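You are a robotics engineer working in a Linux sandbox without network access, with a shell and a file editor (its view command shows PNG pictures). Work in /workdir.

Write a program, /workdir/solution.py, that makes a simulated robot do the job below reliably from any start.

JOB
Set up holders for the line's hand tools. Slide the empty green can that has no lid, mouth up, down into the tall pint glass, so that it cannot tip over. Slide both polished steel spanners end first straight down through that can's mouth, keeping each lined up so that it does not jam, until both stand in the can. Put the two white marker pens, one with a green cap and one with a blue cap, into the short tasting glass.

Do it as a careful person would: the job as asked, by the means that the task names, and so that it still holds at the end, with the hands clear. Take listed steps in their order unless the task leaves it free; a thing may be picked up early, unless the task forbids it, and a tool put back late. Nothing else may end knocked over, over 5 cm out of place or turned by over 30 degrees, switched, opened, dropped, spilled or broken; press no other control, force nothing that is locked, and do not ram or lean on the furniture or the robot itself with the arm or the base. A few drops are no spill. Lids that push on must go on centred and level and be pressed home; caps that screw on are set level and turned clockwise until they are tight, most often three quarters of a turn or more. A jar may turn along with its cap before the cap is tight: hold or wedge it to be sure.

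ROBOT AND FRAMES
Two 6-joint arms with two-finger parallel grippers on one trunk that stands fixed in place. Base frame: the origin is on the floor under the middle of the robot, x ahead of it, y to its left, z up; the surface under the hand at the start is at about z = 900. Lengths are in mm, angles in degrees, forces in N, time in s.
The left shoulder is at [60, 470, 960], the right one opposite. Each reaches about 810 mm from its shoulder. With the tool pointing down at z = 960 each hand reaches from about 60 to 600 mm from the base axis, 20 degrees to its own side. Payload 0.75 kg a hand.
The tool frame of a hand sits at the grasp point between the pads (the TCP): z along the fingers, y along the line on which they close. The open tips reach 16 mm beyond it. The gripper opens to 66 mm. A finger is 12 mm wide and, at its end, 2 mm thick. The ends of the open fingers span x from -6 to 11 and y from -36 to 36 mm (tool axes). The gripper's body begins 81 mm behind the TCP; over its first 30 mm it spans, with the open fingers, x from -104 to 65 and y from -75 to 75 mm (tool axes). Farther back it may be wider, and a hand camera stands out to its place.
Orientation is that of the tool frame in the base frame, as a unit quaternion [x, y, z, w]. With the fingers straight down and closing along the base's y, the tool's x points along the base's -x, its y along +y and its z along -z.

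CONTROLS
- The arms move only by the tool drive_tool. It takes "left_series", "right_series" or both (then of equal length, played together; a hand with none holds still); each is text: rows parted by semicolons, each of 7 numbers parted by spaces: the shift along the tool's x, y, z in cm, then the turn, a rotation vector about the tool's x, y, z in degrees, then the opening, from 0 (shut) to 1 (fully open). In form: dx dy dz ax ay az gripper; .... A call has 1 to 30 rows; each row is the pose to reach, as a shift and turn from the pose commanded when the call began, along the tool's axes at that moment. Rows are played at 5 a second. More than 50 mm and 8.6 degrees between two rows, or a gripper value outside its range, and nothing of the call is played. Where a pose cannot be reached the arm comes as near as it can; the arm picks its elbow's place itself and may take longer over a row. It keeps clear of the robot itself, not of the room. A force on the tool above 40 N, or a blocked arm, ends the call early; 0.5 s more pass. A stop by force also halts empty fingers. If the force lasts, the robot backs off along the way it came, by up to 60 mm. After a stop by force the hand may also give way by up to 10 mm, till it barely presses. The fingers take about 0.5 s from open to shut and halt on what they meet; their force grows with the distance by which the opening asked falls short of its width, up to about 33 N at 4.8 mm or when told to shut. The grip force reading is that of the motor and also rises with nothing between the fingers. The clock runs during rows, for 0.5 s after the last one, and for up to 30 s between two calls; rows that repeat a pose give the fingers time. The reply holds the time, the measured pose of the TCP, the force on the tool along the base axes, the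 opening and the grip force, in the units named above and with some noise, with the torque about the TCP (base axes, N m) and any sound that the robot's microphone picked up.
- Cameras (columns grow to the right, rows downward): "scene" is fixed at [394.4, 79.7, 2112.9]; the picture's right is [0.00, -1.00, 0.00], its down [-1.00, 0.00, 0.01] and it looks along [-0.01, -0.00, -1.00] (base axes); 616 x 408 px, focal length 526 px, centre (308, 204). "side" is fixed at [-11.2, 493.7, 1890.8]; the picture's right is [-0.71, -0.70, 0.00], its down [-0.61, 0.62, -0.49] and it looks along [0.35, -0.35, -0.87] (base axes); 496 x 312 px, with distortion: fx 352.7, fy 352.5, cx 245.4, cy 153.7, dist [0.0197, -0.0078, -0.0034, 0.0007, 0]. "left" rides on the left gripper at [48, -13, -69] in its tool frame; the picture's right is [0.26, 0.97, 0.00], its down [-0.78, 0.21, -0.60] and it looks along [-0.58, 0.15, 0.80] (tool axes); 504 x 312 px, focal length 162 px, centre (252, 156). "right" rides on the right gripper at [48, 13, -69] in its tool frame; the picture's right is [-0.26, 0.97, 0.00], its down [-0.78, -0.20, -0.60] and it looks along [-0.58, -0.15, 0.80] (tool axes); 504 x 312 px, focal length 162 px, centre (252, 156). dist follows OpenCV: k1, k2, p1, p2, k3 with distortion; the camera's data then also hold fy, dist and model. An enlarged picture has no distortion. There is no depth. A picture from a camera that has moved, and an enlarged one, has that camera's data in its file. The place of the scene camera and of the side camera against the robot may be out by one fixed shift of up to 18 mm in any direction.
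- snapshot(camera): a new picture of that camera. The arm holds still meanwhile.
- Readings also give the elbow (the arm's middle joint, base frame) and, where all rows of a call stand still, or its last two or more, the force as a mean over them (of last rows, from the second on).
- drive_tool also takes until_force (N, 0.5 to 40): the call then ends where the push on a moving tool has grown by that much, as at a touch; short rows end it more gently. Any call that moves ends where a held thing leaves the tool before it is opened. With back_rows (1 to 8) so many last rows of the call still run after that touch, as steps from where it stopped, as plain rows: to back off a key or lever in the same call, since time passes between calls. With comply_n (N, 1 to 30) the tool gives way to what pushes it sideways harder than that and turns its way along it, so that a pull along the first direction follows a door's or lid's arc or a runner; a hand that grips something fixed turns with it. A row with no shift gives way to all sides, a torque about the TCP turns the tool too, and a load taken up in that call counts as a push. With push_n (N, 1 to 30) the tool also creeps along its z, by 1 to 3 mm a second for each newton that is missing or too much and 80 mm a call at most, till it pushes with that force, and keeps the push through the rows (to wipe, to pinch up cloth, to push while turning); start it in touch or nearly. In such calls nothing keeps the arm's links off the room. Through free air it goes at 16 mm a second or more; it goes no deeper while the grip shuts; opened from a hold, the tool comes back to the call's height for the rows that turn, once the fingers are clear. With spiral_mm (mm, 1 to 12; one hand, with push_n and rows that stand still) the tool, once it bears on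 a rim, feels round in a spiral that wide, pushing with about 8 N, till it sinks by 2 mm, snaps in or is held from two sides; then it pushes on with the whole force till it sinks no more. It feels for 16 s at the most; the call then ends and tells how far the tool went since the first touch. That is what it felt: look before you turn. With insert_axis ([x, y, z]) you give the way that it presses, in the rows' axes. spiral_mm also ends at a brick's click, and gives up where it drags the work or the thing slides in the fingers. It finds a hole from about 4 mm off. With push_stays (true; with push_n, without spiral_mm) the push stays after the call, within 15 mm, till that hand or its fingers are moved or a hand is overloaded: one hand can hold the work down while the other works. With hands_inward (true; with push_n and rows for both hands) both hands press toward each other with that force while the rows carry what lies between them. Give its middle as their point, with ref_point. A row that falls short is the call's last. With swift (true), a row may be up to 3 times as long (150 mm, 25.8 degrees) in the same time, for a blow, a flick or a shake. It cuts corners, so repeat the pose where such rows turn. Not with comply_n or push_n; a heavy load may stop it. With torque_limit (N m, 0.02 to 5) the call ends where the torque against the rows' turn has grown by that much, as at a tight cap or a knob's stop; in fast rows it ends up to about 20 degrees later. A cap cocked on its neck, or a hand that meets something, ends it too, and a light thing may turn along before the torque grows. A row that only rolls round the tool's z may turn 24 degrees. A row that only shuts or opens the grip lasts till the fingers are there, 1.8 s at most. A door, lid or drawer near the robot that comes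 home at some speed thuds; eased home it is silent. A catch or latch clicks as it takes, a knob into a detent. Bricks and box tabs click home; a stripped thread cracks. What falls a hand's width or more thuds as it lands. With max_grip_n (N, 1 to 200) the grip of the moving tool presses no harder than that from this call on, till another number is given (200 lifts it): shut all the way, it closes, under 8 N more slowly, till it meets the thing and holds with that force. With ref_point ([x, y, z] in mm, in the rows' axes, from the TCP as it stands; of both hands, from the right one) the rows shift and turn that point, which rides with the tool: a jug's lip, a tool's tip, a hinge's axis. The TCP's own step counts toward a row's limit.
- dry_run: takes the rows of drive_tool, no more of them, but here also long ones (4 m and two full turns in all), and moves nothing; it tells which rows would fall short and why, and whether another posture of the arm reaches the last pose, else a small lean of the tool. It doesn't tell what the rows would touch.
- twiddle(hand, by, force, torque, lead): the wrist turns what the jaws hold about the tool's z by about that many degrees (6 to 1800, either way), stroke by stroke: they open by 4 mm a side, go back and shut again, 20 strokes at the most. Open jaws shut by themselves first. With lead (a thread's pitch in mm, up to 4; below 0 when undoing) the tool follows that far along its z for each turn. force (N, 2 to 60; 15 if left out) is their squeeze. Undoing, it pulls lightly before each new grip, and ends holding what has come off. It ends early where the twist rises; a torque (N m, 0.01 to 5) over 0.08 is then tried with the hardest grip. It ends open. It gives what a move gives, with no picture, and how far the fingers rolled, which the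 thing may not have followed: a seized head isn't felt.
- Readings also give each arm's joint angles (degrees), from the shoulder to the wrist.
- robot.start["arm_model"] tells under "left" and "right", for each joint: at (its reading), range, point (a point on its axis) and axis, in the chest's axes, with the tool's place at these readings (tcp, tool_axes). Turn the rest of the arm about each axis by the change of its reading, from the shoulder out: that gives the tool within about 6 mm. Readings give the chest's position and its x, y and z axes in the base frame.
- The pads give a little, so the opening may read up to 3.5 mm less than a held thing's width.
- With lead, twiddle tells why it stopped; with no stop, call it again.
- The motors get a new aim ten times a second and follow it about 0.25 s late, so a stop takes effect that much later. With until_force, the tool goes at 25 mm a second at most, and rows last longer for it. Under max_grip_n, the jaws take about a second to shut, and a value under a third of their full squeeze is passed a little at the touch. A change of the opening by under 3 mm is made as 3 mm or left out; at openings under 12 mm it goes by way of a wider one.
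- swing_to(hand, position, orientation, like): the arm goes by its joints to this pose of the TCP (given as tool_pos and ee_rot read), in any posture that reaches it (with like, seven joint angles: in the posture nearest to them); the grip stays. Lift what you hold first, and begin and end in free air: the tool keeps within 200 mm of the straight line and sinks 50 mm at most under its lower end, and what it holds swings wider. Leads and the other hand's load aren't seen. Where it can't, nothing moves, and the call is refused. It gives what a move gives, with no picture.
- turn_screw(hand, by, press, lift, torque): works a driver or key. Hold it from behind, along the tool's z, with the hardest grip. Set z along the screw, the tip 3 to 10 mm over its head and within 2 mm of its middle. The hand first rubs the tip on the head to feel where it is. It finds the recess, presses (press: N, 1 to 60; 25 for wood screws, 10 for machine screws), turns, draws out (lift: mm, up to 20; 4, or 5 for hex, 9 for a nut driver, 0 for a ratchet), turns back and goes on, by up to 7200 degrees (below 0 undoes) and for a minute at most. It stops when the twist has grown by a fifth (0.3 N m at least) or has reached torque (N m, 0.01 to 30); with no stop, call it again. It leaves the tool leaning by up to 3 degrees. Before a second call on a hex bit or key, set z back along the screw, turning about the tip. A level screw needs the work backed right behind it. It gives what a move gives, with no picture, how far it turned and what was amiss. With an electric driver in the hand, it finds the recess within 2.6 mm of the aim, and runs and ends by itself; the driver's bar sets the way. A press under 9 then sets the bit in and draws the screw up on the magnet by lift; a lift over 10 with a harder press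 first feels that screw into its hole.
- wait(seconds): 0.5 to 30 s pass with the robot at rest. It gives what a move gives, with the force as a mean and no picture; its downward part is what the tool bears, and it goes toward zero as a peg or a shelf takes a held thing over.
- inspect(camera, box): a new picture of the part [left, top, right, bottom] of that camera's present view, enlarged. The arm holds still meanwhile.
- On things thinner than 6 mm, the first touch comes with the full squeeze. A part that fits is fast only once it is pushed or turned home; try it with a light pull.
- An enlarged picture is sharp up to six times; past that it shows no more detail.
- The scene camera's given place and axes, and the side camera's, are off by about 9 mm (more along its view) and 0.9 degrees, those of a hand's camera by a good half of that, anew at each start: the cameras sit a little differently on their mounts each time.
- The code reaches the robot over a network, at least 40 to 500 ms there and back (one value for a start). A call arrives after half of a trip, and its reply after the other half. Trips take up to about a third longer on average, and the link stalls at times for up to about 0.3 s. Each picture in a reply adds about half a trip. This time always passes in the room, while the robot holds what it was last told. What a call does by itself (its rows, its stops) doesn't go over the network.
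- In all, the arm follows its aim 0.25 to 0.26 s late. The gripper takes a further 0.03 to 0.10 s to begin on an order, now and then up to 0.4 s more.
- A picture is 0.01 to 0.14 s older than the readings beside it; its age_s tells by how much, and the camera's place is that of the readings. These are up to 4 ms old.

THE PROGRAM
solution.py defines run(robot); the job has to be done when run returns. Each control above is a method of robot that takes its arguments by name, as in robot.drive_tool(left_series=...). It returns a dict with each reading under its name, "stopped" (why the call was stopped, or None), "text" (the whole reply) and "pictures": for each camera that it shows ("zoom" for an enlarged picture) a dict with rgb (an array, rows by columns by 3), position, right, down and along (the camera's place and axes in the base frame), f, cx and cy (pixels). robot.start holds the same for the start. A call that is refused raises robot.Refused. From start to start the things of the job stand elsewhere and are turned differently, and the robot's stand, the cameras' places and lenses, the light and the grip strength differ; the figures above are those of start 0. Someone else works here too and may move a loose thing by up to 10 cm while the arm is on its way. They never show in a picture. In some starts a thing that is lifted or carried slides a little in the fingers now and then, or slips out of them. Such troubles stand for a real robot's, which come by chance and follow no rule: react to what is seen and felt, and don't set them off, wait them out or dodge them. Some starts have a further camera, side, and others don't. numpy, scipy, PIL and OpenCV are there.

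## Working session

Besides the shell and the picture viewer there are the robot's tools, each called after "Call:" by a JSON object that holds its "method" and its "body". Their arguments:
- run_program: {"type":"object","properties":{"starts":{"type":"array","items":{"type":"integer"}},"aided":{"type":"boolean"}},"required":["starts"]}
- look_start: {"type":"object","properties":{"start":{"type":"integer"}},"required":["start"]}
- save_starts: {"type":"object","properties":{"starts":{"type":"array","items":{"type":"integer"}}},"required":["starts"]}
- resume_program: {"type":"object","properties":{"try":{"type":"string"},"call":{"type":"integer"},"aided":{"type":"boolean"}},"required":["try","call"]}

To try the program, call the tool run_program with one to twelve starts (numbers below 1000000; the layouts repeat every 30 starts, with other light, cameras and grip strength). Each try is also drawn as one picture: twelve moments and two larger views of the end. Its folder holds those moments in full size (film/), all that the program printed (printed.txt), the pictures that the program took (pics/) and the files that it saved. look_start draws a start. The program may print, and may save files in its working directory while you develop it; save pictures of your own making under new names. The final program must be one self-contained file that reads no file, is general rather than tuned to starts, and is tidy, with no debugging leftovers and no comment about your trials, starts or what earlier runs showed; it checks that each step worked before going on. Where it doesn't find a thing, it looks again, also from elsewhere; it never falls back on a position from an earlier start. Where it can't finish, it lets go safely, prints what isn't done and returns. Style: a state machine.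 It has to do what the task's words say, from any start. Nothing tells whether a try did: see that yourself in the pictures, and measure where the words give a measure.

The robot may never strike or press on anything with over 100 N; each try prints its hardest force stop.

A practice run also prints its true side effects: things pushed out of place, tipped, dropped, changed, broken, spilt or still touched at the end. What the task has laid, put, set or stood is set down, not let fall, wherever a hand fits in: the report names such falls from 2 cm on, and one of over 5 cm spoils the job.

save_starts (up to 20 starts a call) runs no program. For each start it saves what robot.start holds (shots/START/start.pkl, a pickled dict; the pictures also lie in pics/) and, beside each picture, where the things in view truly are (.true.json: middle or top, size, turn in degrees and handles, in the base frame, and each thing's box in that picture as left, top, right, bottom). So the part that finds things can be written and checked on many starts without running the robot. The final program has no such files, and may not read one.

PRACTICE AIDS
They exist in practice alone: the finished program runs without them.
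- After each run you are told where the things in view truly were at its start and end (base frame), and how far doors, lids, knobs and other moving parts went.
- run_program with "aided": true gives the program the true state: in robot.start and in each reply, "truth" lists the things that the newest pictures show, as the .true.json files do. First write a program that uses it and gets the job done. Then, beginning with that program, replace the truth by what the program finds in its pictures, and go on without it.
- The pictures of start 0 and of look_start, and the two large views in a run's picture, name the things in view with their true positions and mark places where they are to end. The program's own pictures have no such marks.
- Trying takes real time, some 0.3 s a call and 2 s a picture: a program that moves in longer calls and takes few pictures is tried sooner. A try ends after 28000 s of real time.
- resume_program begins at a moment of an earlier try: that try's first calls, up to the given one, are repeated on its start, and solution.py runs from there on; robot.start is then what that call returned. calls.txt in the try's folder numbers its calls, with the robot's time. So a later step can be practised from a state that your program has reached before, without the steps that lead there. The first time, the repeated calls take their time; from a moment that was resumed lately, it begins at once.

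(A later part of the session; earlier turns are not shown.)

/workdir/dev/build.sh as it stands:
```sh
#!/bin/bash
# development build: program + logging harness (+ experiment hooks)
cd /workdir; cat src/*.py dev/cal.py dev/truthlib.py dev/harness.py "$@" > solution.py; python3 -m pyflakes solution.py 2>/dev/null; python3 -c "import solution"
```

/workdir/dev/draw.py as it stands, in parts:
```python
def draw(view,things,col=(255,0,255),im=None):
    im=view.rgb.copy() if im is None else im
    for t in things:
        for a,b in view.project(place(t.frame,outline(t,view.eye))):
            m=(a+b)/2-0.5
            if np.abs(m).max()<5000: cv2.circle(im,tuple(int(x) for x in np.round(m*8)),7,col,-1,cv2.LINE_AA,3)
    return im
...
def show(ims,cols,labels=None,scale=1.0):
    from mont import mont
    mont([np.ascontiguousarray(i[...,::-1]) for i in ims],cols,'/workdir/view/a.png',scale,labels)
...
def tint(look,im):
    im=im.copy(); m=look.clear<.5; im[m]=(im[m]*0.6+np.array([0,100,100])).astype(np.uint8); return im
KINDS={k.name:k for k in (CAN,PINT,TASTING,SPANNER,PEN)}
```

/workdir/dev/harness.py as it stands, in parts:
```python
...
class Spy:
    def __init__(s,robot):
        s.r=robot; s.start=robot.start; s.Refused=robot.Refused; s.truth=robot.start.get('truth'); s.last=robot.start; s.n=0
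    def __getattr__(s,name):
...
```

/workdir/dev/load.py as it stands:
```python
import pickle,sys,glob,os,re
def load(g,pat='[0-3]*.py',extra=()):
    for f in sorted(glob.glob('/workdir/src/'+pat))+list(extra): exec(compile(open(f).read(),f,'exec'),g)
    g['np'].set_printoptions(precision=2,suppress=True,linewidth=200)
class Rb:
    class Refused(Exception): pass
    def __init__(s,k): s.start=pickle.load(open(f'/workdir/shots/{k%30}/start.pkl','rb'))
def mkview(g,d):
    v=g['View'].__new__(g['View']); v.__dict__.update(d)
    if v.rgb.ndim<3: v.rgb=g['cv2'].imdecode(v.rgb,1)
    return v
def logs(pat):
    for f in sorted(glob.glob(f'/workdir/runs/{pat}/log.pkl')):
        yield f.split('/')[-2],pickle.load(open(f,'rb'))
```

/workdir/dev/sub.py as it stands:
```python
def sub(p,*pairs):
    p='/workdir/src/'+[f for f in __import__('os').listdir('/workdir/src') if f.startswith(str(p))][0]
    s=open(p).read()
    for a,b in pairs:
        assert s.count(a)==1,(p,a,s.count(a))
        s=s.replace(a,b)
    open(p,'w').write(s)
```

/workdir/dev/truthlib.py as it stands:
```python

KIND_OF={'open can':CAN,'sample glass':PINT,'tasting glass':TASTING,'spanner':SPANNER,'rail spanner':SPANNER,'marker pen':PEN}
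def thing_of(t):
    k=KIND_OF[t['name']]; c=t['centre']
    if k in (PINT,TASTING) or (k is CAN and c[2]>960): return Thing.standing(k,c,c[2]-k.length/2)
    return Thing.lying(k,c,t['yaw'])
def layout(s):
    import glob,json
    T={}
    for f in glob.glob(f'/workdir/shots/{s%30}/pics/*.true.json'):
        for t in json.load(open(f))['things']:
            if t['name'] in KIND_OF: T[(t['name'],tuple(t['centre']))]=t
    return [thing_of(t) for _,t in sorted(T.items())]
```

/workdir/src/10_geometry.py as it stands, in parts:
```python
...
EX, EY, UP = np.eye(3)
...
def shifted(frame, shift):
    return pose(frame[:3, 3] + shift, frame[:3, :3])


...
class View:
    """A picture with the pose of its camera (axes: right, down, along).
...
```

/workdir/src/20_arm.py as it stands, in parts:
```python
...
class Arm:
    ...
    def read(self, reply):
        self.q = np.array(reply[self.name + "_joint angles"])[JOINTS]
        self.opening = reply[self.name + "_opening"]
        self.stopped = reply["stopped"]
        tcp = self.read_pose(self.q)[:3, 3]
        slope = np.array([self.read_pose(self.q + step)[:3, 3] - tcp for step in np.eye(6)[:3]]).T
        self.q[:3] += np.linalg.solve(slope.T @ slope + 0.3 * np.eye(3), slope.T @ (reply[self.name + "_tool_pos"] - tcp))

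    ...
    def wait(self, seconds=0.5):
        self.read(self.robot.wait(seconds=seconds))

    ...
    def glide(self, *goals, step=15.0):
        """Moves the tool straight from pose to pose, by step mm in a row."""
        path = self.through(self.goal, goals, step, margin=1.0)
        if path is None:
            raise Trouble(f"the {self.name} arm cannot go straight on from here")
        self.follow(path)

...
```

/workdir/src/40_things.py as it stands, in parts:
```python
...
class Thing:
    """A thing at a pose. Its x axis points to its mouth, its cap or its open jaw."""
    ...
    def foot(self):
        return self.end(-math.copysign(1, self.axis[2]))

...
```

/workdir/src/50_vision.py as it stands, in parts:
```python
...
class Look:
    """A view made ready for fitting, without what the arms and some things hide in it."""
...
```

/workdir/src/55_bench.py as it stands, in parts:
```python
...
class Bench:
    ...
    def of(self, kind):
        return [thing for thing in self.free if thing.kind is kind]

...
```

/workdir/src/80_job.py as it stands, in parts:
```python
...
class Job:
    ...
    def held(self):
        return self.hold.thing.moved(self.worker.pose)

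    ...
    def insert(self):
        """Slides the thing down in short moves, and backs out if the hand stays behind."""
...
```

```bash
cd /workdir; python3 - <<'E'
import sys; sys.path.insert(0,'/workdir/dev')
from sub import sub
sub(30,('''        reply = self.robot.inspect(camera=camera, box=[round(float(x)) for x in box])
        for arm in self.arms:
            arm.read(reply)
        return View.of(reply["pictures"]["zoom"])
''','''        return View.of(self.robot.inspect(camera=camera, box=[round(float(x)) for x in box])["pictures"]["zoom"])
'''))
sub(80,('''        """Measures how the thing sits in the fingers; tells whether the views show it."""
''','''        """Measures how the thing sits in the fingers; tells whether the views show it."""
        self.worker.wait()
'''))
E
sed -i "s/            s.last=r$/            if 'clock' in r: s.last=r/" dev/harness.py; dev/build.sh
```

```text
(no output)
```

Call:
{"method": "run_program", "body": {"starts": [3], "aided": true}}

```text
start 3: the program ran to its end; ended at 60 s after 34 calls; force stops 0; side effects: empty is still touched; picture: runs/021_start3/film.png
truly, at the start (base frame, mm): open can middle [469.0, 39.0, 977.0], turned -84.0 degrees; sample glass middle [634.0, 240.0, 975.0], turned 101.0 degrees; spanner middle [487.0, 190.0, 904.0], turned -150.0 degrees; rail spanner middle [308.0, 245.0, 904.0], turned 73.0 degrees; marker pen middle [359.0, -304.0, 909.0], turned 56.0 degrees; tasting glass middle [632.0, -98.0, 946.0], turned -24.0 degrees; marker pen middle [312.0, -154.0, 909.0], turned 144.0 degrees; can tab middle [535.0, -619.0, 1054.0], turned to -0.0 degrees (shut 0.0, open 85.0); pilsner can middle [524.0, -620.0, 978.0], turned -85.0 degrees; green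 start button middle [600.0, -443.0, 967.0], slid to -0.0 (shut 0.0, open 5.0); red stop button middle [600.0, -517.0, 967.0], slid to -0.0 (shut 0.0, open 5.0); dark ale can middle [612.0, -661.0, 1023.0], turned 28.0 degrees; dark ale can middle [524.0, -740.0, 978.0], turned -50.0 degrees; emergency stop middle [665.0, -524.0, 985.0], slid to 0.0 (shut 0.0, open 7.0); speed dial middle [663.0, -446.0, 971.0], turned to 0.0 degrees (shut -60.0, open 60.0); batch card middle [600.0, -310.0, 901.0], turned 0.0 degrees
truly, at the end (base frame, mm): open can middle [628.0, 240.0, 1171.0], turned -31.0 degrees; sample glass middle [634.0, 240.0, 975.0], turned 101.0 degrees; spanner middle [487.0, 190.0, 904.0], turned -150.0 degrees; rail spanner middle [308.0, 245.0, 904.0], turned 73.0 degrees; marker pen middle [359.0, -304.0, 909.0], turned 56.0 degrees; tasting glass middle [632.0, -98.0, 946.0], turned -24.0 degrees; marker pen middle [312.0, -154.0, 909.0], turned 144.0 degrees; reject crate middle [875.0, 0.0, 985.0], turned -90.0 degrees
truly, parts that move: can tab turns from 0 (shut) to 85 (open) degrees: -0 at the start, -0 to -0 on the way, -0 at the end; green start button slides from 0 (shut) to 5 (open) mm: -0 at the start, -0 to -0 on the way, -0 at the end; red stop button slides from 0 (shut) to 5 (open) mm: -0 at the start, -0 to -0 on the way, -0 at the end; emergency stop slides from 0 (shut) to 7 (open) mm: 0 at the start, 0 to 0 on the way, 0 at the end; speed dial turns from -60 (shut) to 60 (open) degrees: 0 at the start, 0 to 0 on the way, 0 at the end
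Traceback (most recent call last):
  File "solution.py", line 1820, in run
    state=HOOK(job,state) if 'HOOK' in globals() else job.step(state)
                                                      ~~~~~~~~^^^^^^^
  File "solution.py", line 1416, in step
    return getattr(self, state.name.lower())()
           ~~~~~~~~~~~~~~~~~~~~~~~~~~~~~~~~~^^
  File "solution.py", line 1621, in align
    arm.glide(*[shifted(arm.pose, low * UP)] * (low > 6), self.put.way[station], step=6)
               ~~~~~~~~~~~~~~~~~~~~~~~~~~~~~~^~~~~~~~~~~
TypeError: can't multiply sequence by non-int of type 'numpy.bool'

clock 60 real 76
```

```bash
cd /workdir; python3 - <<'E'
import sys; sys.path.insert(0,'/workdir/dev')
from sub import sub
sub(80,('''            low = wanted.foot[2] - self.held.foot[2]
            arm.glide(*[shifted(arm.pose, low * UP)] * (low > 6), self.put.way[station], step=6)
''','''            if wanted.foot[2] > self.held.foot[2] + 6:
                arm.glide(shifted(arm.pose, (wanted.foot - self.held.foot) * UP), step=6)
            arm.glide(self.put.way[station], step=6)
'''),('''        for action in [self.set_down] * bool(self.hold) + [self.go_home]:''','''        for action in [self.set_down, self.go_home] if self.hold else [self.go_home]:'''))
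E
dev/build.sh; cat runs/021_start3/log.txt | head -30
```

```text
   9    0.0    sight [0] NONE pint glass
   9    0.0    search 0 [('can', 0.47), ('pin', 0.63), ('tas', 0.75), ('pen', 0.65), ('pen', 0.54), ('spa', 0.64), ('spa', 0.49)] missing []
   9    0.0 SURVEY 
   9    0.0 CHOOSE can left top 1 pitch 82 cost 0.7
  12   17.6    sight [1] can m[0.48] d[ 0.2 -0.   0. ] a0 true-est [-6.2  2.7  0. ] tilt 0
  18   26.9    sight [2] can m[0.53] d[-0.1 -0.   0. ] a0 true-est [-6.1  2.8  0. ] tilt 0
  21   34.0 APPROACH miss [-0.1  0.1  1.1] op 66.0
  26   41.6    sight_held [3, 4] can m[0.53, 0.46] d[ 0.5  0.6 -2.5] a0 true-est [-6.2  2.9  2.5] tilt 0
  26   41.6 GRASP miss [ 0.9  0.3 -1.3] op 58.0
  31   58.3 CARRY 
  34   60.1    sight_held [5, 6] can m[0.75, 0.64] d[-4.5 -0.3  2.5] a4 true-est [-4.7  3.3 -0.8] tilt 5
  34   60.1    sight [5, 6] pin m[0.58, 0.64] d[ 0.8  0.9 -0.6] a0 true-est [-6.1  2.5  0.6] tilt 0
  34   60.1 Traceback (most recent call last):
  File "solution.py", line 1820, in run
    state=HOOK(job,state) if 'HOOK' in globals() else job.step(state)
                                                      ~~~~~~~~^^^^^^^
  File "solution.py", line 1416, in step
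    return getattr(self, state.name.lower())()
           ~~~~~~~~~~~~~~~~~~~~~~~~~~~~~~~~~^^
  File "solution.py", line 1621, in align
    arm.glide(*[shifted(arm.pose, low * UP)] * (low > 6), self.put.way[station], step=6)
               ~~~~~~~~~~~~~~~~~~~~~~~~~~~~~~^~~~~~~~~~~
TypeError: can't multiply sequence by non-int of type 'numpy.bool'
```

Call:
{"method": "run_program", "body": {"starts": [3], "aided": true}}

```text
start 3: the program ran to its end; ended at 1444 s after 1020 calls; force stops 0; side effects: none; picture: runs/022_start3/film.png
truly, at the start (base frame, mm): open can middle [469.0, 39.0, 977.0], turned -84.0 degrees; sample glass middle [634.0, 240.0, 975.0], turned 101.0 degrees; spanner middle [487.0, 190.0, 904.0], turned -150.0 degrees; rail spanner middle [308.0, 245.0, 904.0], turned 73.0 degrees; marker pen middle [359.0, -304.0, 909.0], turned 56.0 degrees; tasting glass middle [632.0, -98.0, 946.0], turned -24.0 degrees; marker pen middle [312.0, -154.0, 909.0], turned 144.0 degrees; can tab middle [535.0, -619.0, 1054.0], turned to -0.0 degrees (shut 0.0, open 85.0); pilsner can middle [524.0, -620.0, 978.0], turned -85.0 degrees; green start button middle [600.0, -443.0, 967.0], slid to -0.0 (shut 0.0, open 5.0); red stop button middle [600.0, -517.0, 967.0], slid to -0.0 (shut 0.0, open 5.0); dark ale can middle [612.0, -661.0, 1023.0], turned 28.0 degrees; dark ale can middle [524.0, -740.0, 978.0], turned -50.0 degrees; emergency stop middle [665.0, -524.0, 985.0], slid to 0.0 (shut 0.0, open 7.0); speed dial middle [663.0, -446.0, 971.0], turned to 0.0 degrees (shut -60.0, open 60.0); batch card middle [600.0, -310.0, 901.0], turned 0.0 degrees
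truly, at the end (base frame, mm): open can middle [630.0, 240.0, 1023.0], turned -56.0 degrees; sample glass middle [633.0, 240.0, 975.0], turned 100.0 degrees; spanner middle [612.0, 245.0, 1035.0], turned -22.0 degrees; rail spanner middle [623.0, 229.0, 1036.0], turned 3.0 degrees; marker pen middle [641.0, -119.0, 979.0], turned 108.0 degrees; tasting glass middle [632.0, -98.0, 946.0], turned -24.0 degrees; marker pen middle [621.0, -89.0, 980.0], turned -22.0 degrees; can tab middle [535.0, -619.0, 1054.0], turned to -0.0 degrees (shut 0.0, open 85.0); pilsner can middle [524.0, -620.0, 978.0], turned -85.0 degrees; green start button middle [600.0, -443.0, 967.0], slid to -0.0 (shut 0.0, open 5.0); red stop button middle [600.0, -517.0, 967.0], slid to -0.0 (shut 0.0, open 5.0); dark ale can middle [612.0, -661.0, 1023.0], turned 28.0 degrees; dark ale can middle [524.0, -740.0, 978.0], turned -50.0 degrees; emergency stop middle [665.0, -524.0, 985.0], slid to 0.0 (shut 0.0, open 7.0); speed dial middle [663.0, -446.0, 971.0], turned to 0.0 degrees (shut -60.0, open 60.0); batch card middle [600.0, -310.0, 901.0], turned 0.0 degrees
truly, parts that move: can tab turns from 0 (shut) to 85 (open) degrees: -0 at the start, -0 to -0 on the way, -0 at the end; green start button slides from 0 (shut) to 5 (open) mm: -0 at the start, -0 to -0 on the way, -0 at the end; red stop button slides from 0 (shut) to 5 (open) mm: -0 at the start, -0 to -0 on the way, -0 at the end; emergency stop slides from 0 (shut) to 7 (open) mm: 0 at the start, 0 to 0 on the way, 0 at the end; speed dial turns from -60 (shut) to 60 (open) degrees: 0 at the start, 0 to 0 on the way, 0 at the end
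spanner: it takes another posture
spanner: it is not seen in the fingers
spanner: it is not seen in the fingers
spanner: it is not seen in the fingers
spanner: it is not seen in the fingers
spanner: it is not seen in the fingers
spanner: it does not come into line
pen: it is not seen in its holder
approach: the pen is no longer where it was
approach: the pen is no longer where it was
approach: the pen is no longer where it was
approach: the pen is no longer where it was
approach: the pen is no longer where it was
approach: the pen is no longer where it was
not done: 2 pen(s) not in the tasting glass
clock 1444 real 1825
```

```bash
cd /workdir; cut -c1-170 runs/022_start3/log.txt | sed -n '8,95p'; cat > dev/shots.py <<'E'
import sys; sys.path.insert(0,'/workdir/dev')
from load import *
load(globals(),pat='[0-6]*.py',extra=['/workdir/dev/truthlib.py','/workdir/dev/draw.py'])
# shots.py RUNGLOB ids(comma) cols scale [raw]
(n,d),=logs(sys.argv[1]); ims=[]; ids=[int(x) for x in sys.argv[2].split(',')]
for i in ids:
    s=d['shots'][i]; v=mkview(globals(),s['view']); im=v.rgb
    if len(sys.argv)<6: im=tint(Look(v),draw(v,[Thing(KINDS[k],f) for k,f in s['drawn']]))
    f=616/im.shape[1] if im.shape[1]>700 and len(ids)>2 else 1
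    ims.append(cv2.resize(im,None,fx=f,fy=f,interpolation=cv2.INTER_AREA))
show(ims,int(sys.argv[3]),[f"{i} {d['shots'][i]['label']}" for i in ids],float(sys.argv[4]))
E
```

```text
  27   43.0    sight_held [3, 4] can m[0.56, 0.44] d[ 0.7  0.4 -1.9] a0 true-est [-5.8  2.5  2.1] tilt 1
  27   43.0 GRASP miss [ 0.8 -0.6 -3.2] op 58.4
  31   56.5 CARRY 
  34   58.3    sight_held [5, 6] can m[0.48, 0.66] d[ 1.8  2.6 -8.2] a3 true-est [-10.    0.7  10.2] tilt 3
  34   58.3    sight [5, 6] pin m[0.51, 0.67] d[ 0.4  0.6 -0.5] a0 true-est [-5.7  2.7  0.5] tilt 0
  41   66.8    sight_held [7, 8] can m[0.5, 0.71] d[ 2.   0.7 -6. ] a0 true-est [-10.8  -0.   16.3] tilt 1
  41   66.8    sight [7, 8] pin m[0.6, 0.74] d[-0.4 -0.1  1.4] a0 true-est [-5.3  2.8 -0.9] tilt 0
  47   73.8    sight_held [9, 10] can m[0.52, 0.71] d[-0.9 -0.   2. ] a0 true-est [-10.3   0.6  14.1] tilt 0
  47   73.8    sight [9, 10] pin m[0.53, 0.76] d[-0.1 -0.   0.2] a0 true-est [-5.3  2.9 -1.1] tilt 0
  53   81.5    sight_held [11, 12] can m[0.44, 0.71] d[ 0.6  0.2 -1.6] a0 true-est [-10.7   0.5  15.6] tilt 0
  53   81.5    sight [11, 12] pin m[0.6, 0.77] d[-0.  -0.1  0.1] a0 true-est [-5.2  2.9 -1.3] tilt 0
  53   81.5 ALIGN 
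  65  104.2 INSERT lags [-1, -1, -2, -2, 0, 1, 1, 0, 1, -1, 1, 1] op 57.2 miss [-0.1 -1.1  1.3]
  68  111.1 RELEASE 
  72  117.0    sight [13, 14] can m[0.57, 0.42] d[-6.5 -4.8 -1. ] a1 true-est [-1.7  5.8 -0.3] tilt 3
  72  117.0 VERIFY 
  83  124.5    search 15 [('tas', 0.72), ('pen', 0.65), ('pen', 0.55), ('spa', 0.63), ('spa', 0.55), ('pin', 0.44), ('can', 0.56)] missing []
  83  124.5 SURVEY 
  83  124.5 CHOOSE spanner left top -1 pitch 82 cost 0.1
  86  136.4    sight [16] spa m[0.47] d[-1.4 -0.1  0. ] a0 true-est [-6.7  3.2 -0.5] tilt 1
  94  148.0    sight [17] spa m[0.53] d[-0.2  0.1  0. ] a0 true-est [-6.5  3.1 -0.5] tilt 1
  96  152.1 APPROACH miss [-1.   1.5 -1.7] op 40.2
 101  159.3    sight_held [18, 19] spa m[0.5, 0.6] d[ 1.   1.  -1.8] a1 true-est [-6.8  2.4  0.4] tilt 1
 101  159.3 GRASP miss [-0.4 -0.4 -2.6] op 18.0
 106  176.8 CARRY 
 109  178.6    sight_held [20, 21] spa m[0.5, 0.31] d[-0.   0.4  0.2] a1 true-est [-7.2  1.   1.9] tilt 90
 109  178.6    sight [20, 21] can m[0.58, 0.5] d[ 4.9  2.  -1.4] a3 true-est [-5.4  4.8  1.1] tilt 3
 118  190.1    sight_held [22, 23] spa m[0.53, 0.3] d[ 0.3  0.4 -0.2] a0 true-est [-7.   1.6  2.4] tilt 92
 118  190.1    sight [22, 23] can m[0.58, 0.51] d[ 0.2 -0.3  0.1] a0 true-est [-5.7  5.   0.9] tilt 3
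 123  195.9    sight_held [24, 25] spa m[0.57, 0.3] d[0.4 0.1 0.5] a1 true-est [-7.4  0.6  1.3] tilt 92
 123  195.9    sight [24, 25] can m[0.53, 0.52] d[0.1 0.1 0. ] a0 true-est [-5.7  4.9  0.9] tilt 3
 123  195.9 ALIGN 
 138  226.5 INSERT lags [1, 0, -3, -3, -2, -4, 2, 1, 0, 3, 0, 0, 1, 1, 0] op 18.0 miss [ 0.2 -0.6 -0.4]
 141  232.9 RELEASE 
 145  239.2    sight [26, 27] can m[0.4, 0.49] d[ 1.   1.5 -0.7] a2 true-est [-6.8  3.4  1.6] tilt 3
 145  239.2    spanner_in [26] spa m[0.02] top[  7.7 -12.3  23.5] true-est [0.4 1.6 1.9] tilt 86
 145  239.2 VERIFY 
 156  247.4    search 28 [('tas', 0.75), ('pen', 0.65), ('pen', 0.54), ('spa', 0.55), ('pin', 0.39), ('can', 0.45)] missing []
 156  247.4 SURVEY 
 156  247.4 CHOOSE spanner left top 1 pitch 82 cost 0.1
 159  262.0    sight [29] spa m[0.45] d[0.1 0.3 0. ] a1 true-est [-5.7  2.6 -0.5] tilt 1
 167  273.6    sight [30] spa m[0.46] d[-0.3  0.1  0. ] a0 true-est [-5.4  2.5 -0.5] tilt 1
 169  277.8 APPROACH miss [-0.5  1.4 -1.6] op 50.2
 174  284.9    sight_held [31, 32] spa m[0.46, 0.47] d[-0.2  0.  -4.3] a1 true-est [-5.4  2.5  0.4] tilt 2
 174  284.9 GRASP miss [ 0.5  1.  -3.9] op 28.8
 179  302.5 CARRY 
 182  304.3    sight_held [33, 34] spa m[0.37, 0.4] d[ 8.8  4.7 -3. ] a10 true-est [-13.3  -2.5   3.9] tilt 92
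 182  304.3    sight [33, 34] can m[0.42, 0.43] d[0.5 0.8 1.7] a1 true-est [-1.8  5.9  0.2] tilt 3
 189  313.1    sight_held [35, 36] spa m[0.38, 0.32] d[ 10.1   8.2 -10.1] a11 true-est [-23.8 -10.5  15.4] tilt 92
 189  313.1    sight [35, 36] can m[0.41, 0.46] d[ 0.2  0.1 -0.2] a0 true-est [-2.   5.8  0.5] tilt 3
 196  322.6    sight_held [37, 38] spa m[0.5, 0.11] d[34.9 26.3 12.8] a37 true-est [-56.4 -35.6   6.3] tilt 90
 196  322.6    sight [37, 38] can m[0.44, 0.44] d[ 0.1 -0.1  0.1] a0 true-est [-2.1  5.9  0.4] tilt 3
 196  322.6 PRINT spanner: it takes another posture
 197  324.7 ALIGN 
 203  343.4 CARRY 
 206  345.1    sight_held [39, 40] NONE spanner
 206  345.1 PRINT spanner: it is not seen in the fingers
 206  345.1 ALIGN 
 210  359.3 CARRY 
 213  360.9    sight_held [41, 42] spa m[0.11, 0.53] d[ -1.5 -11.7  -0.7] a9 true-est [-29.1 -25.   44.4] tilt 78
 213  360.9    sight [41, 42] can m[0.47, 0.35] d[ 3.7  1.  -0.5] a3 true-est [-5.8  4.9  0.9] tilt 3
 220  370.1    sight_held [43, 44] NONE spanner
 220  370.1 PRINT spanner: it is not seen in the fingers
 221  371.8 ALIGN 
 225  385.7 CARRY 
 228  387.6    sight_held [45, 46] spa m[0.22, 0.45] d[ -7.3 -19.9  -9.9] a4 true-est [-23.3 -10.7  48.7] tilt 76
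 228  387.6    sight [45, 46] can m[0.47, 0.43] d[-4.9 -1.5  0.6] a3 true-est [-0.9  6.4  0.3] tilt 3
 236  398.1    sight_held [47, 48] spa m[0.22, 0.48] d[-3.4 -4.2 -5.4] a3 true-est [-22.1  -8.   53.3] tilt 77
 236  398.1    sight [47, 48] can m[0.47, 0.47] d[-0.2 -0.3  0.2] a0 true-est [-0.7  6.7  0. ] tilt 3
 240  402.0    sight_held [49, 50] spa m[0.22, 0.53] d[-7.6 -7.   2.5] a8 true-est [-16.8  -2.   50.6] tilt 79
 240  402.0    sight [49, 50] can m[0.47, 0.47] d[-0.   0.1  0. ] a0 true-est [-0.7  6.7 -0. ] tilt 3
 249  414.1    sight_held [51, 52] spa m[0.37, 0.38] d[14.4 23.2 16.4] a22 true-est [-36.5 -29.6  31.6] tilt 83
 249  414.1    sight [51, 52] can m[0.48, 0.42] d[ 0.1  0.1 -0.2] a0 true-est [-0.7  6.6  0.2] tilt 3
 256  424.8    sight_held [53, 54] NONE spanner
 256  424.8 PRINT spanner: it is not seen in the fingers
 257  426.6 ALIGN 
 263  445.4 CARRY 
 266  447.2    sight_held [55, 56] NONE spanner
 266  447.2 PRINT spanner: it is not seen in the fingers
 266  447.2 ALIGN 
 270  463.0 CARRY 
 273  464.8    sight_held [57, 58] NONE spanner
 273  464.8 PRINT spanner: it is not seen in the fingers
 273  464.8 ALIGN 
 282  493.1 SET_DOWN 
 293  498.9    sight [59] NONE spanner
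 293  498.9    search 59 [('tas', 0.75), ('pen', 0.65), ('pen', 0.54), ('pin', 0.39), ('can', 0.44), ('spa', 0.55)] missing []
 293  498.9 SURVEY 
```

```bash
cd /workdir; python3 dev/shots.py 022* 5,7,11,6,8,12,33,35,37,34,36,38 3 1
```

```text
(no output)
```

View /workdir/view/a.png

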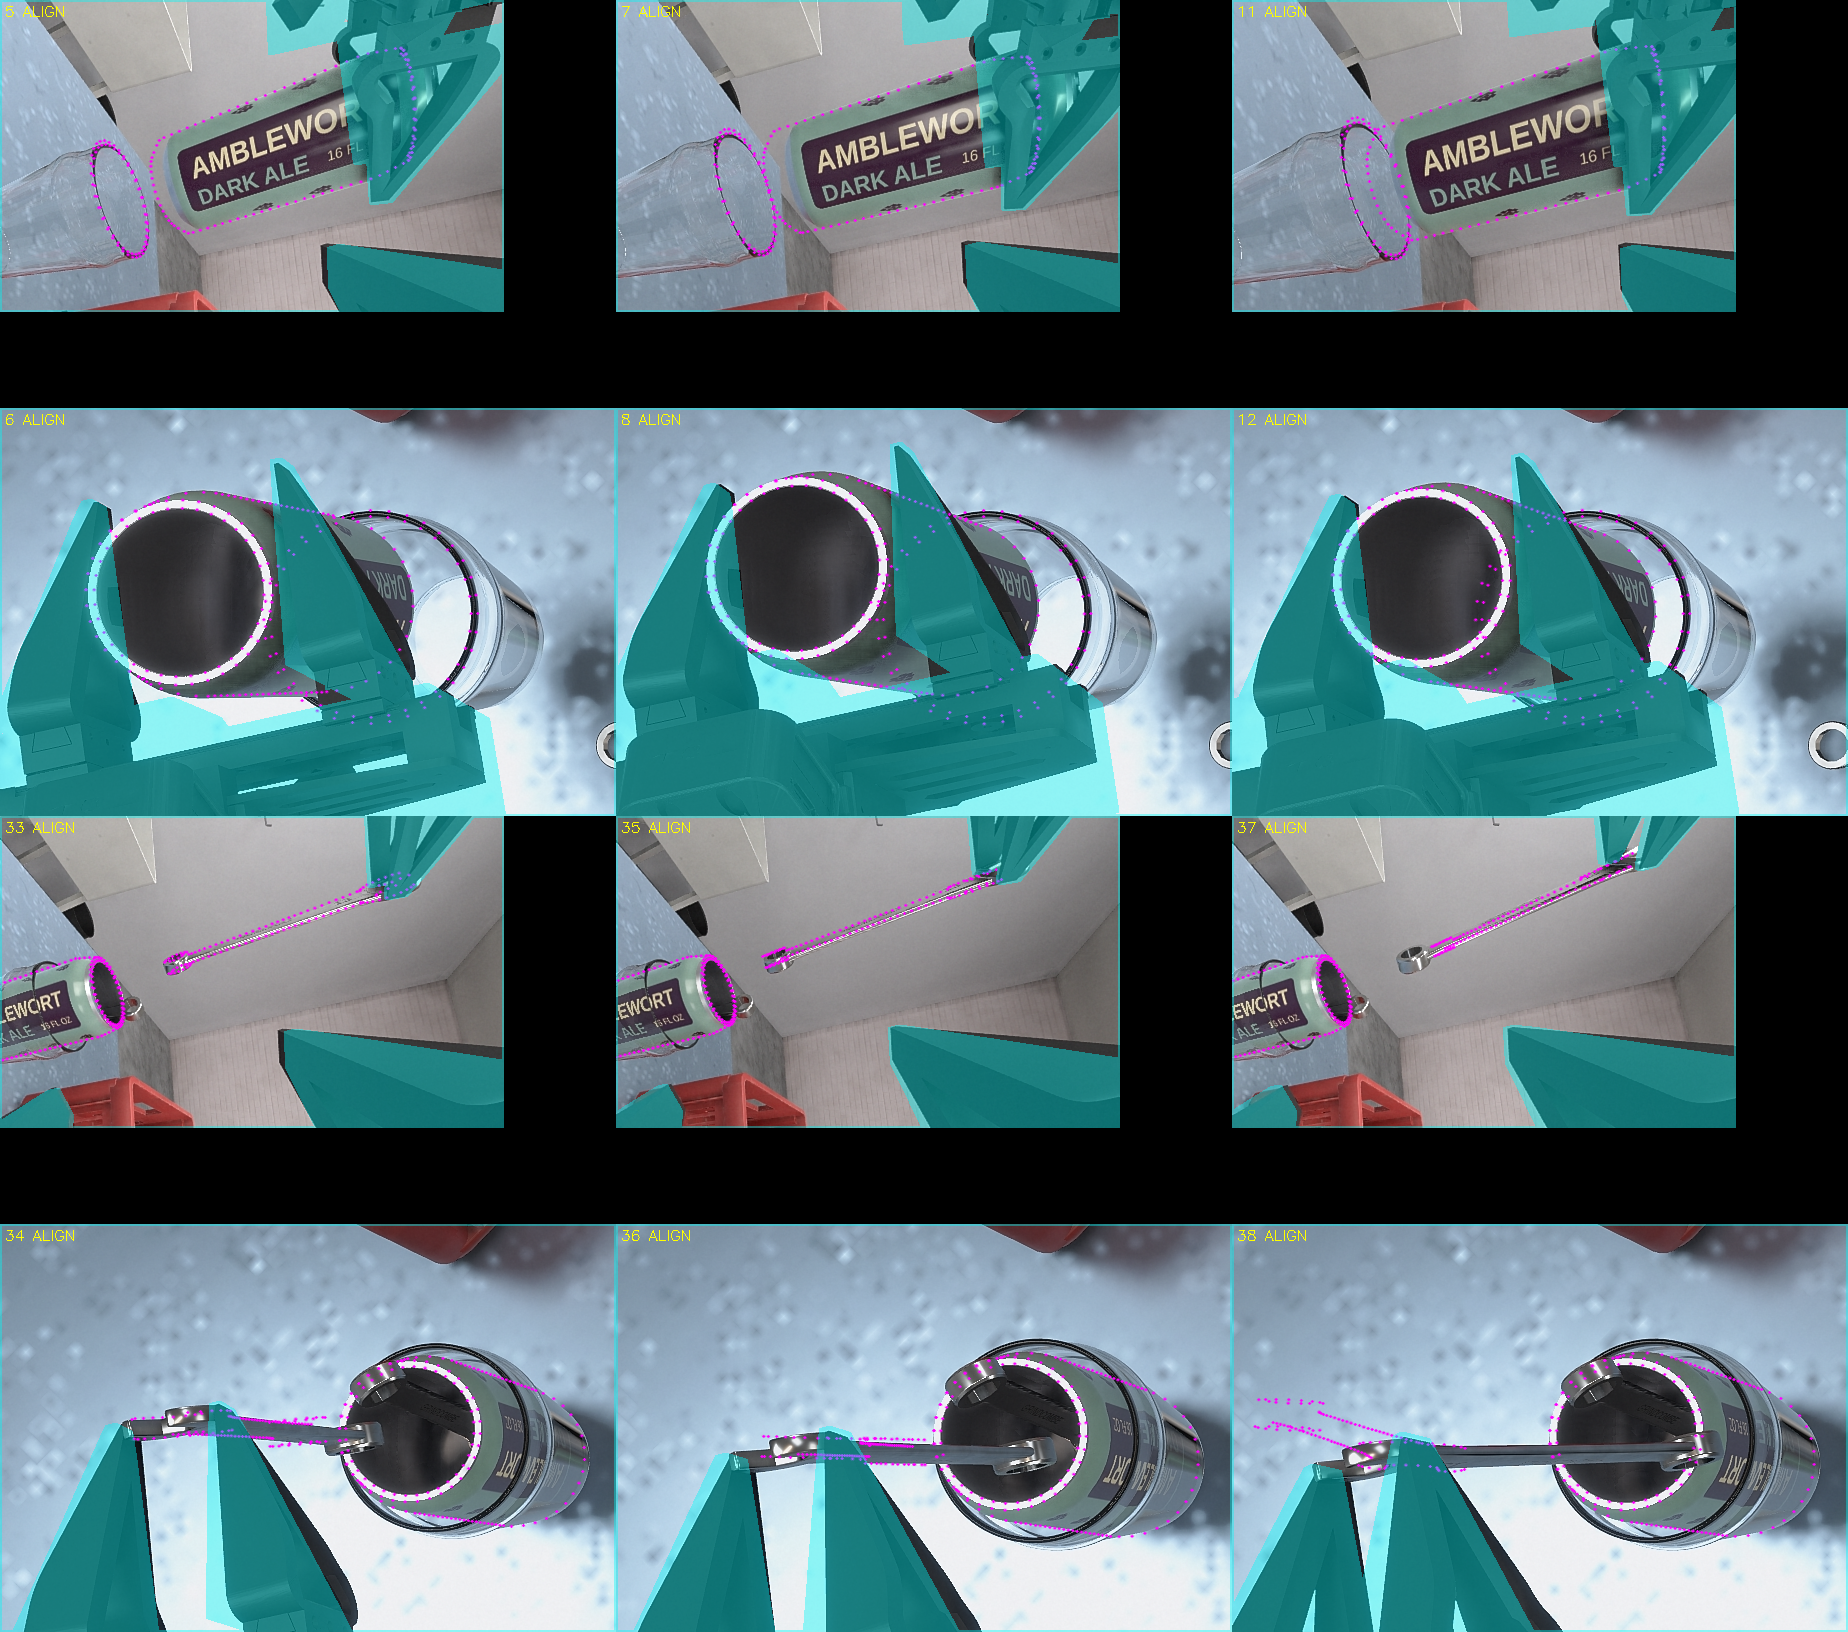

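```bash
cd /workdir; cut -c1-150 runs/022_start3/log.txt | awk '/CHOOSE pen/{f=1} f' | grep -v -E ' (SURVEY|RECOVER|CARRY|ALIGN|RELEASE|VERIFY) $' | head -48
```

```text
 416  691.6 CHOOSE pen right top -1 pitch 90 cost 0.0
 419  705.1    sight [87] pen m[0.56] d[-1.5 -2.2  0. ] a0 true-est [-2.9  3.7  0. ] tilt 0
 423  710.6    sight [88] pen m[0.62] d[1.1 1.3 0. ] a0 true-est [-4.   2.5  0. ] tilt 0
 425  714.7 APPROACH miss [-0.8  0.1 -0.9] op 38.0
 430  722.6    sight_held [89, 90] pen m[0.68, 0.65] d[-1.  -1.5 -2. ] a1 true-est [-3.   3.9  2.1] tilt 1
 430  722.6 GRASP miss [-0.2  0.5 -2.4] op 15.8
 438  744.8    sight_held [91, 92] pen m[0.58, 0.42] d[-2.5 -1.7 -3.7] a1 true-est [-7.   3.5 -0.4] tilt 91
 438  744.8    sight [91, 92] tas m[0.46, 0.64] d[ 0.1  0.4 -0.3] a0 true-est [-5.2  2.1  0.3] tilt 0
 445  753.2    sight_held [93, 94] pen m[0.61, 0.34] d[ 0.4  0.2 -0.7] a0 true-est [-7.6  2.8  0. ] tilt 90
 445  753.2    sight [93, 94] tas m[0.46, 0.63] d[ 0.1  0.1 -0.1] a0 true-est [-5.2  2.   0.4] tilt 0
 450  759.0    sight_held [95, 96] pen m[0.62, 0.31] d[-0.1  0.5  1.2] a0 true-est [-7.6  2.3 -0.8] tilt 90
 450  759.0    sight [95, 96] tas m[0.43, 0.66] d[ 0.  -0.3 -0.1] a0 true-est [-5.2  2.3  0.4] tilt 0
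 459  777.7 INSERT lags [-1, -1, -2, -2, 1, -2, -2, -1, -3] op 15.8 miss [-0.2 -0.3 -2.4]
 466  791.3    sight [97, 98] tas m[0.64, 0.33] d[-0.1 -0.1 -0.1] a0 true-est [-5.2  2.3  0.6] tilt 0
 466  791.3    pens_in [97, 98] pen m[0.43, 0.61] top[ 13.2 -35.3  56.4] true-est [-5.7  1.5 -3.1] tilt 96
 477  799.8    sight [99] NONE can
 477  799.8    search 99 [('pen', 0.55), ('tas', 0.64), ('can', 0.45), ('pin', 0.5)] missing []
 477  799.8 CHOOSE pen right top -1 pitch 90 cost 0.0
 480  814.4    sight [100] pen m[0.63] d[-0.1 -0.6  0. ] a0 true-est [-5.6  3.6  0. ] tilt 0
 485  821.5    sight [101] pen m[0.63] d[-0.4  0.3  0. ] a0 true-est [-5.2  3.3  0. ] tilt 0
 487  825.7 APPROACH miss [-0.7 -0.4 -0.7] op 37.8
 492  833.4    sight_held [102, 103] pen m[0.65, 0.47] d[ 2.  -2.1 -4.5] a1 true-est [-7.6  5.   4.6] tilt 0
 492  833.4 GRASP miss [-0.2  0.5 -1.5] op 15.8
 500  851.7    sight_held [104, 105] pen m[0.47, 0.68] d[-5.5 -1.5 -5.1] a1 true-est [-6.4  4.6  1.4] tilt 90
 500  851.7    sight [104, 105] tas m[0.54, 0.66] d[ 0.1  0.  -0.4] a0 true-est [-5.3  2.4  0.9] tilt 0
 507  860.2    sight_held [106, 107] pen m[0.5, 0.61] d[ 0.  -0.1  0.1] a0 true-est [-6.6  4.5  1.4] tilt 90
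 507  860.2    sight [106, 107] tas m[0.56, 0.67] d[-0.   0.1  0.2] a0 true-est [-5.3  2.3  0.8] tilt 0
 516  873.6    sight_held [108, 109] pen m[0.59, 0.59] d[0.1 0.2 0. ] a0 true-est [-7.2  4.6  0.6] tilt 90
 516  873.6    sight [108, 109] tas m[0.57, 0.64] d[ 0.1 -0.2 -0.2] a0 true-est [-5.4  2.5  1. ] tilt 0
 521  879.2    sight_held [110, 111] pen m[0.62, 0.69] d[-0.1 -0.2 -0.6] a0 true-est [-6.2  4.3  1.7] tilt 94
 521  879.2    sight [110, 111] tas m[0.6, 0.7] d[0. 0. 0.] a0 true-est [-5.4  2.4  1. ] tilt 0
 530  897.5 INSERT lags [2, -1, -2, -1, 1, -2, -1, -1, 0] op 15.8 miss [-0.2  2.1 -0.2]
 537  911.8    sight [112, 113] tas m[0.63, 0.46] d[-0.1 -0.1 -0. ] a0 true-est [-5.3  2.5  1. ] tilt 0
 537  911.8    pens_in [112, 113] pen m[0.62, 0.49] top[-10.4   8.2  56. ] true-est [-6.8  4.4  0.5] tilt 90
 537  911.8 PRINT pen: it is not seen in its holder
 548  921.7    search 114 [('can', 0.52), ('pin', 0.54), ('tas', 0.63)] missing ['pen']
 556  934.6    search 115 [('can', 0.16), ('pin', 0.31), ('tas', 0.0), ('pen', 0.38)] missing []
 558  943.2 SEARCH 
 558  943.2 CHOOSE pen right top 1 pitch 82 cost 1.0
 561  948.9    sight [116] NONE pen
 562  948.9    sight [117] NONE pen
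 562  948.9 PRINT approach: the pen is no longer where it was
 562  948.9 APPROACH miss [ -1.6   0.7 -11.4] op 65.8
 575  957.5    sight [118] NONE pen
 575  957.5    search 118 [('can', 0.52), ('pin', 0.52), ('tas', 0.65)] missing ['pen']
 583  971.0    search 119 [('can', 0.15), ('pin', 0.28), ('tas', 0.0), ('pen', 0.49), ('pen', 0.37)] missing []
 585  979.3 SEARCH 
 585  979.3 CHOOSE pen right top 1 pitch 82 cost 1.0
```

```bash
cd /workdir; python3 dev/shots.py 022* 112,113,99,115,119,101 3 1
```

```text
(no output)
```

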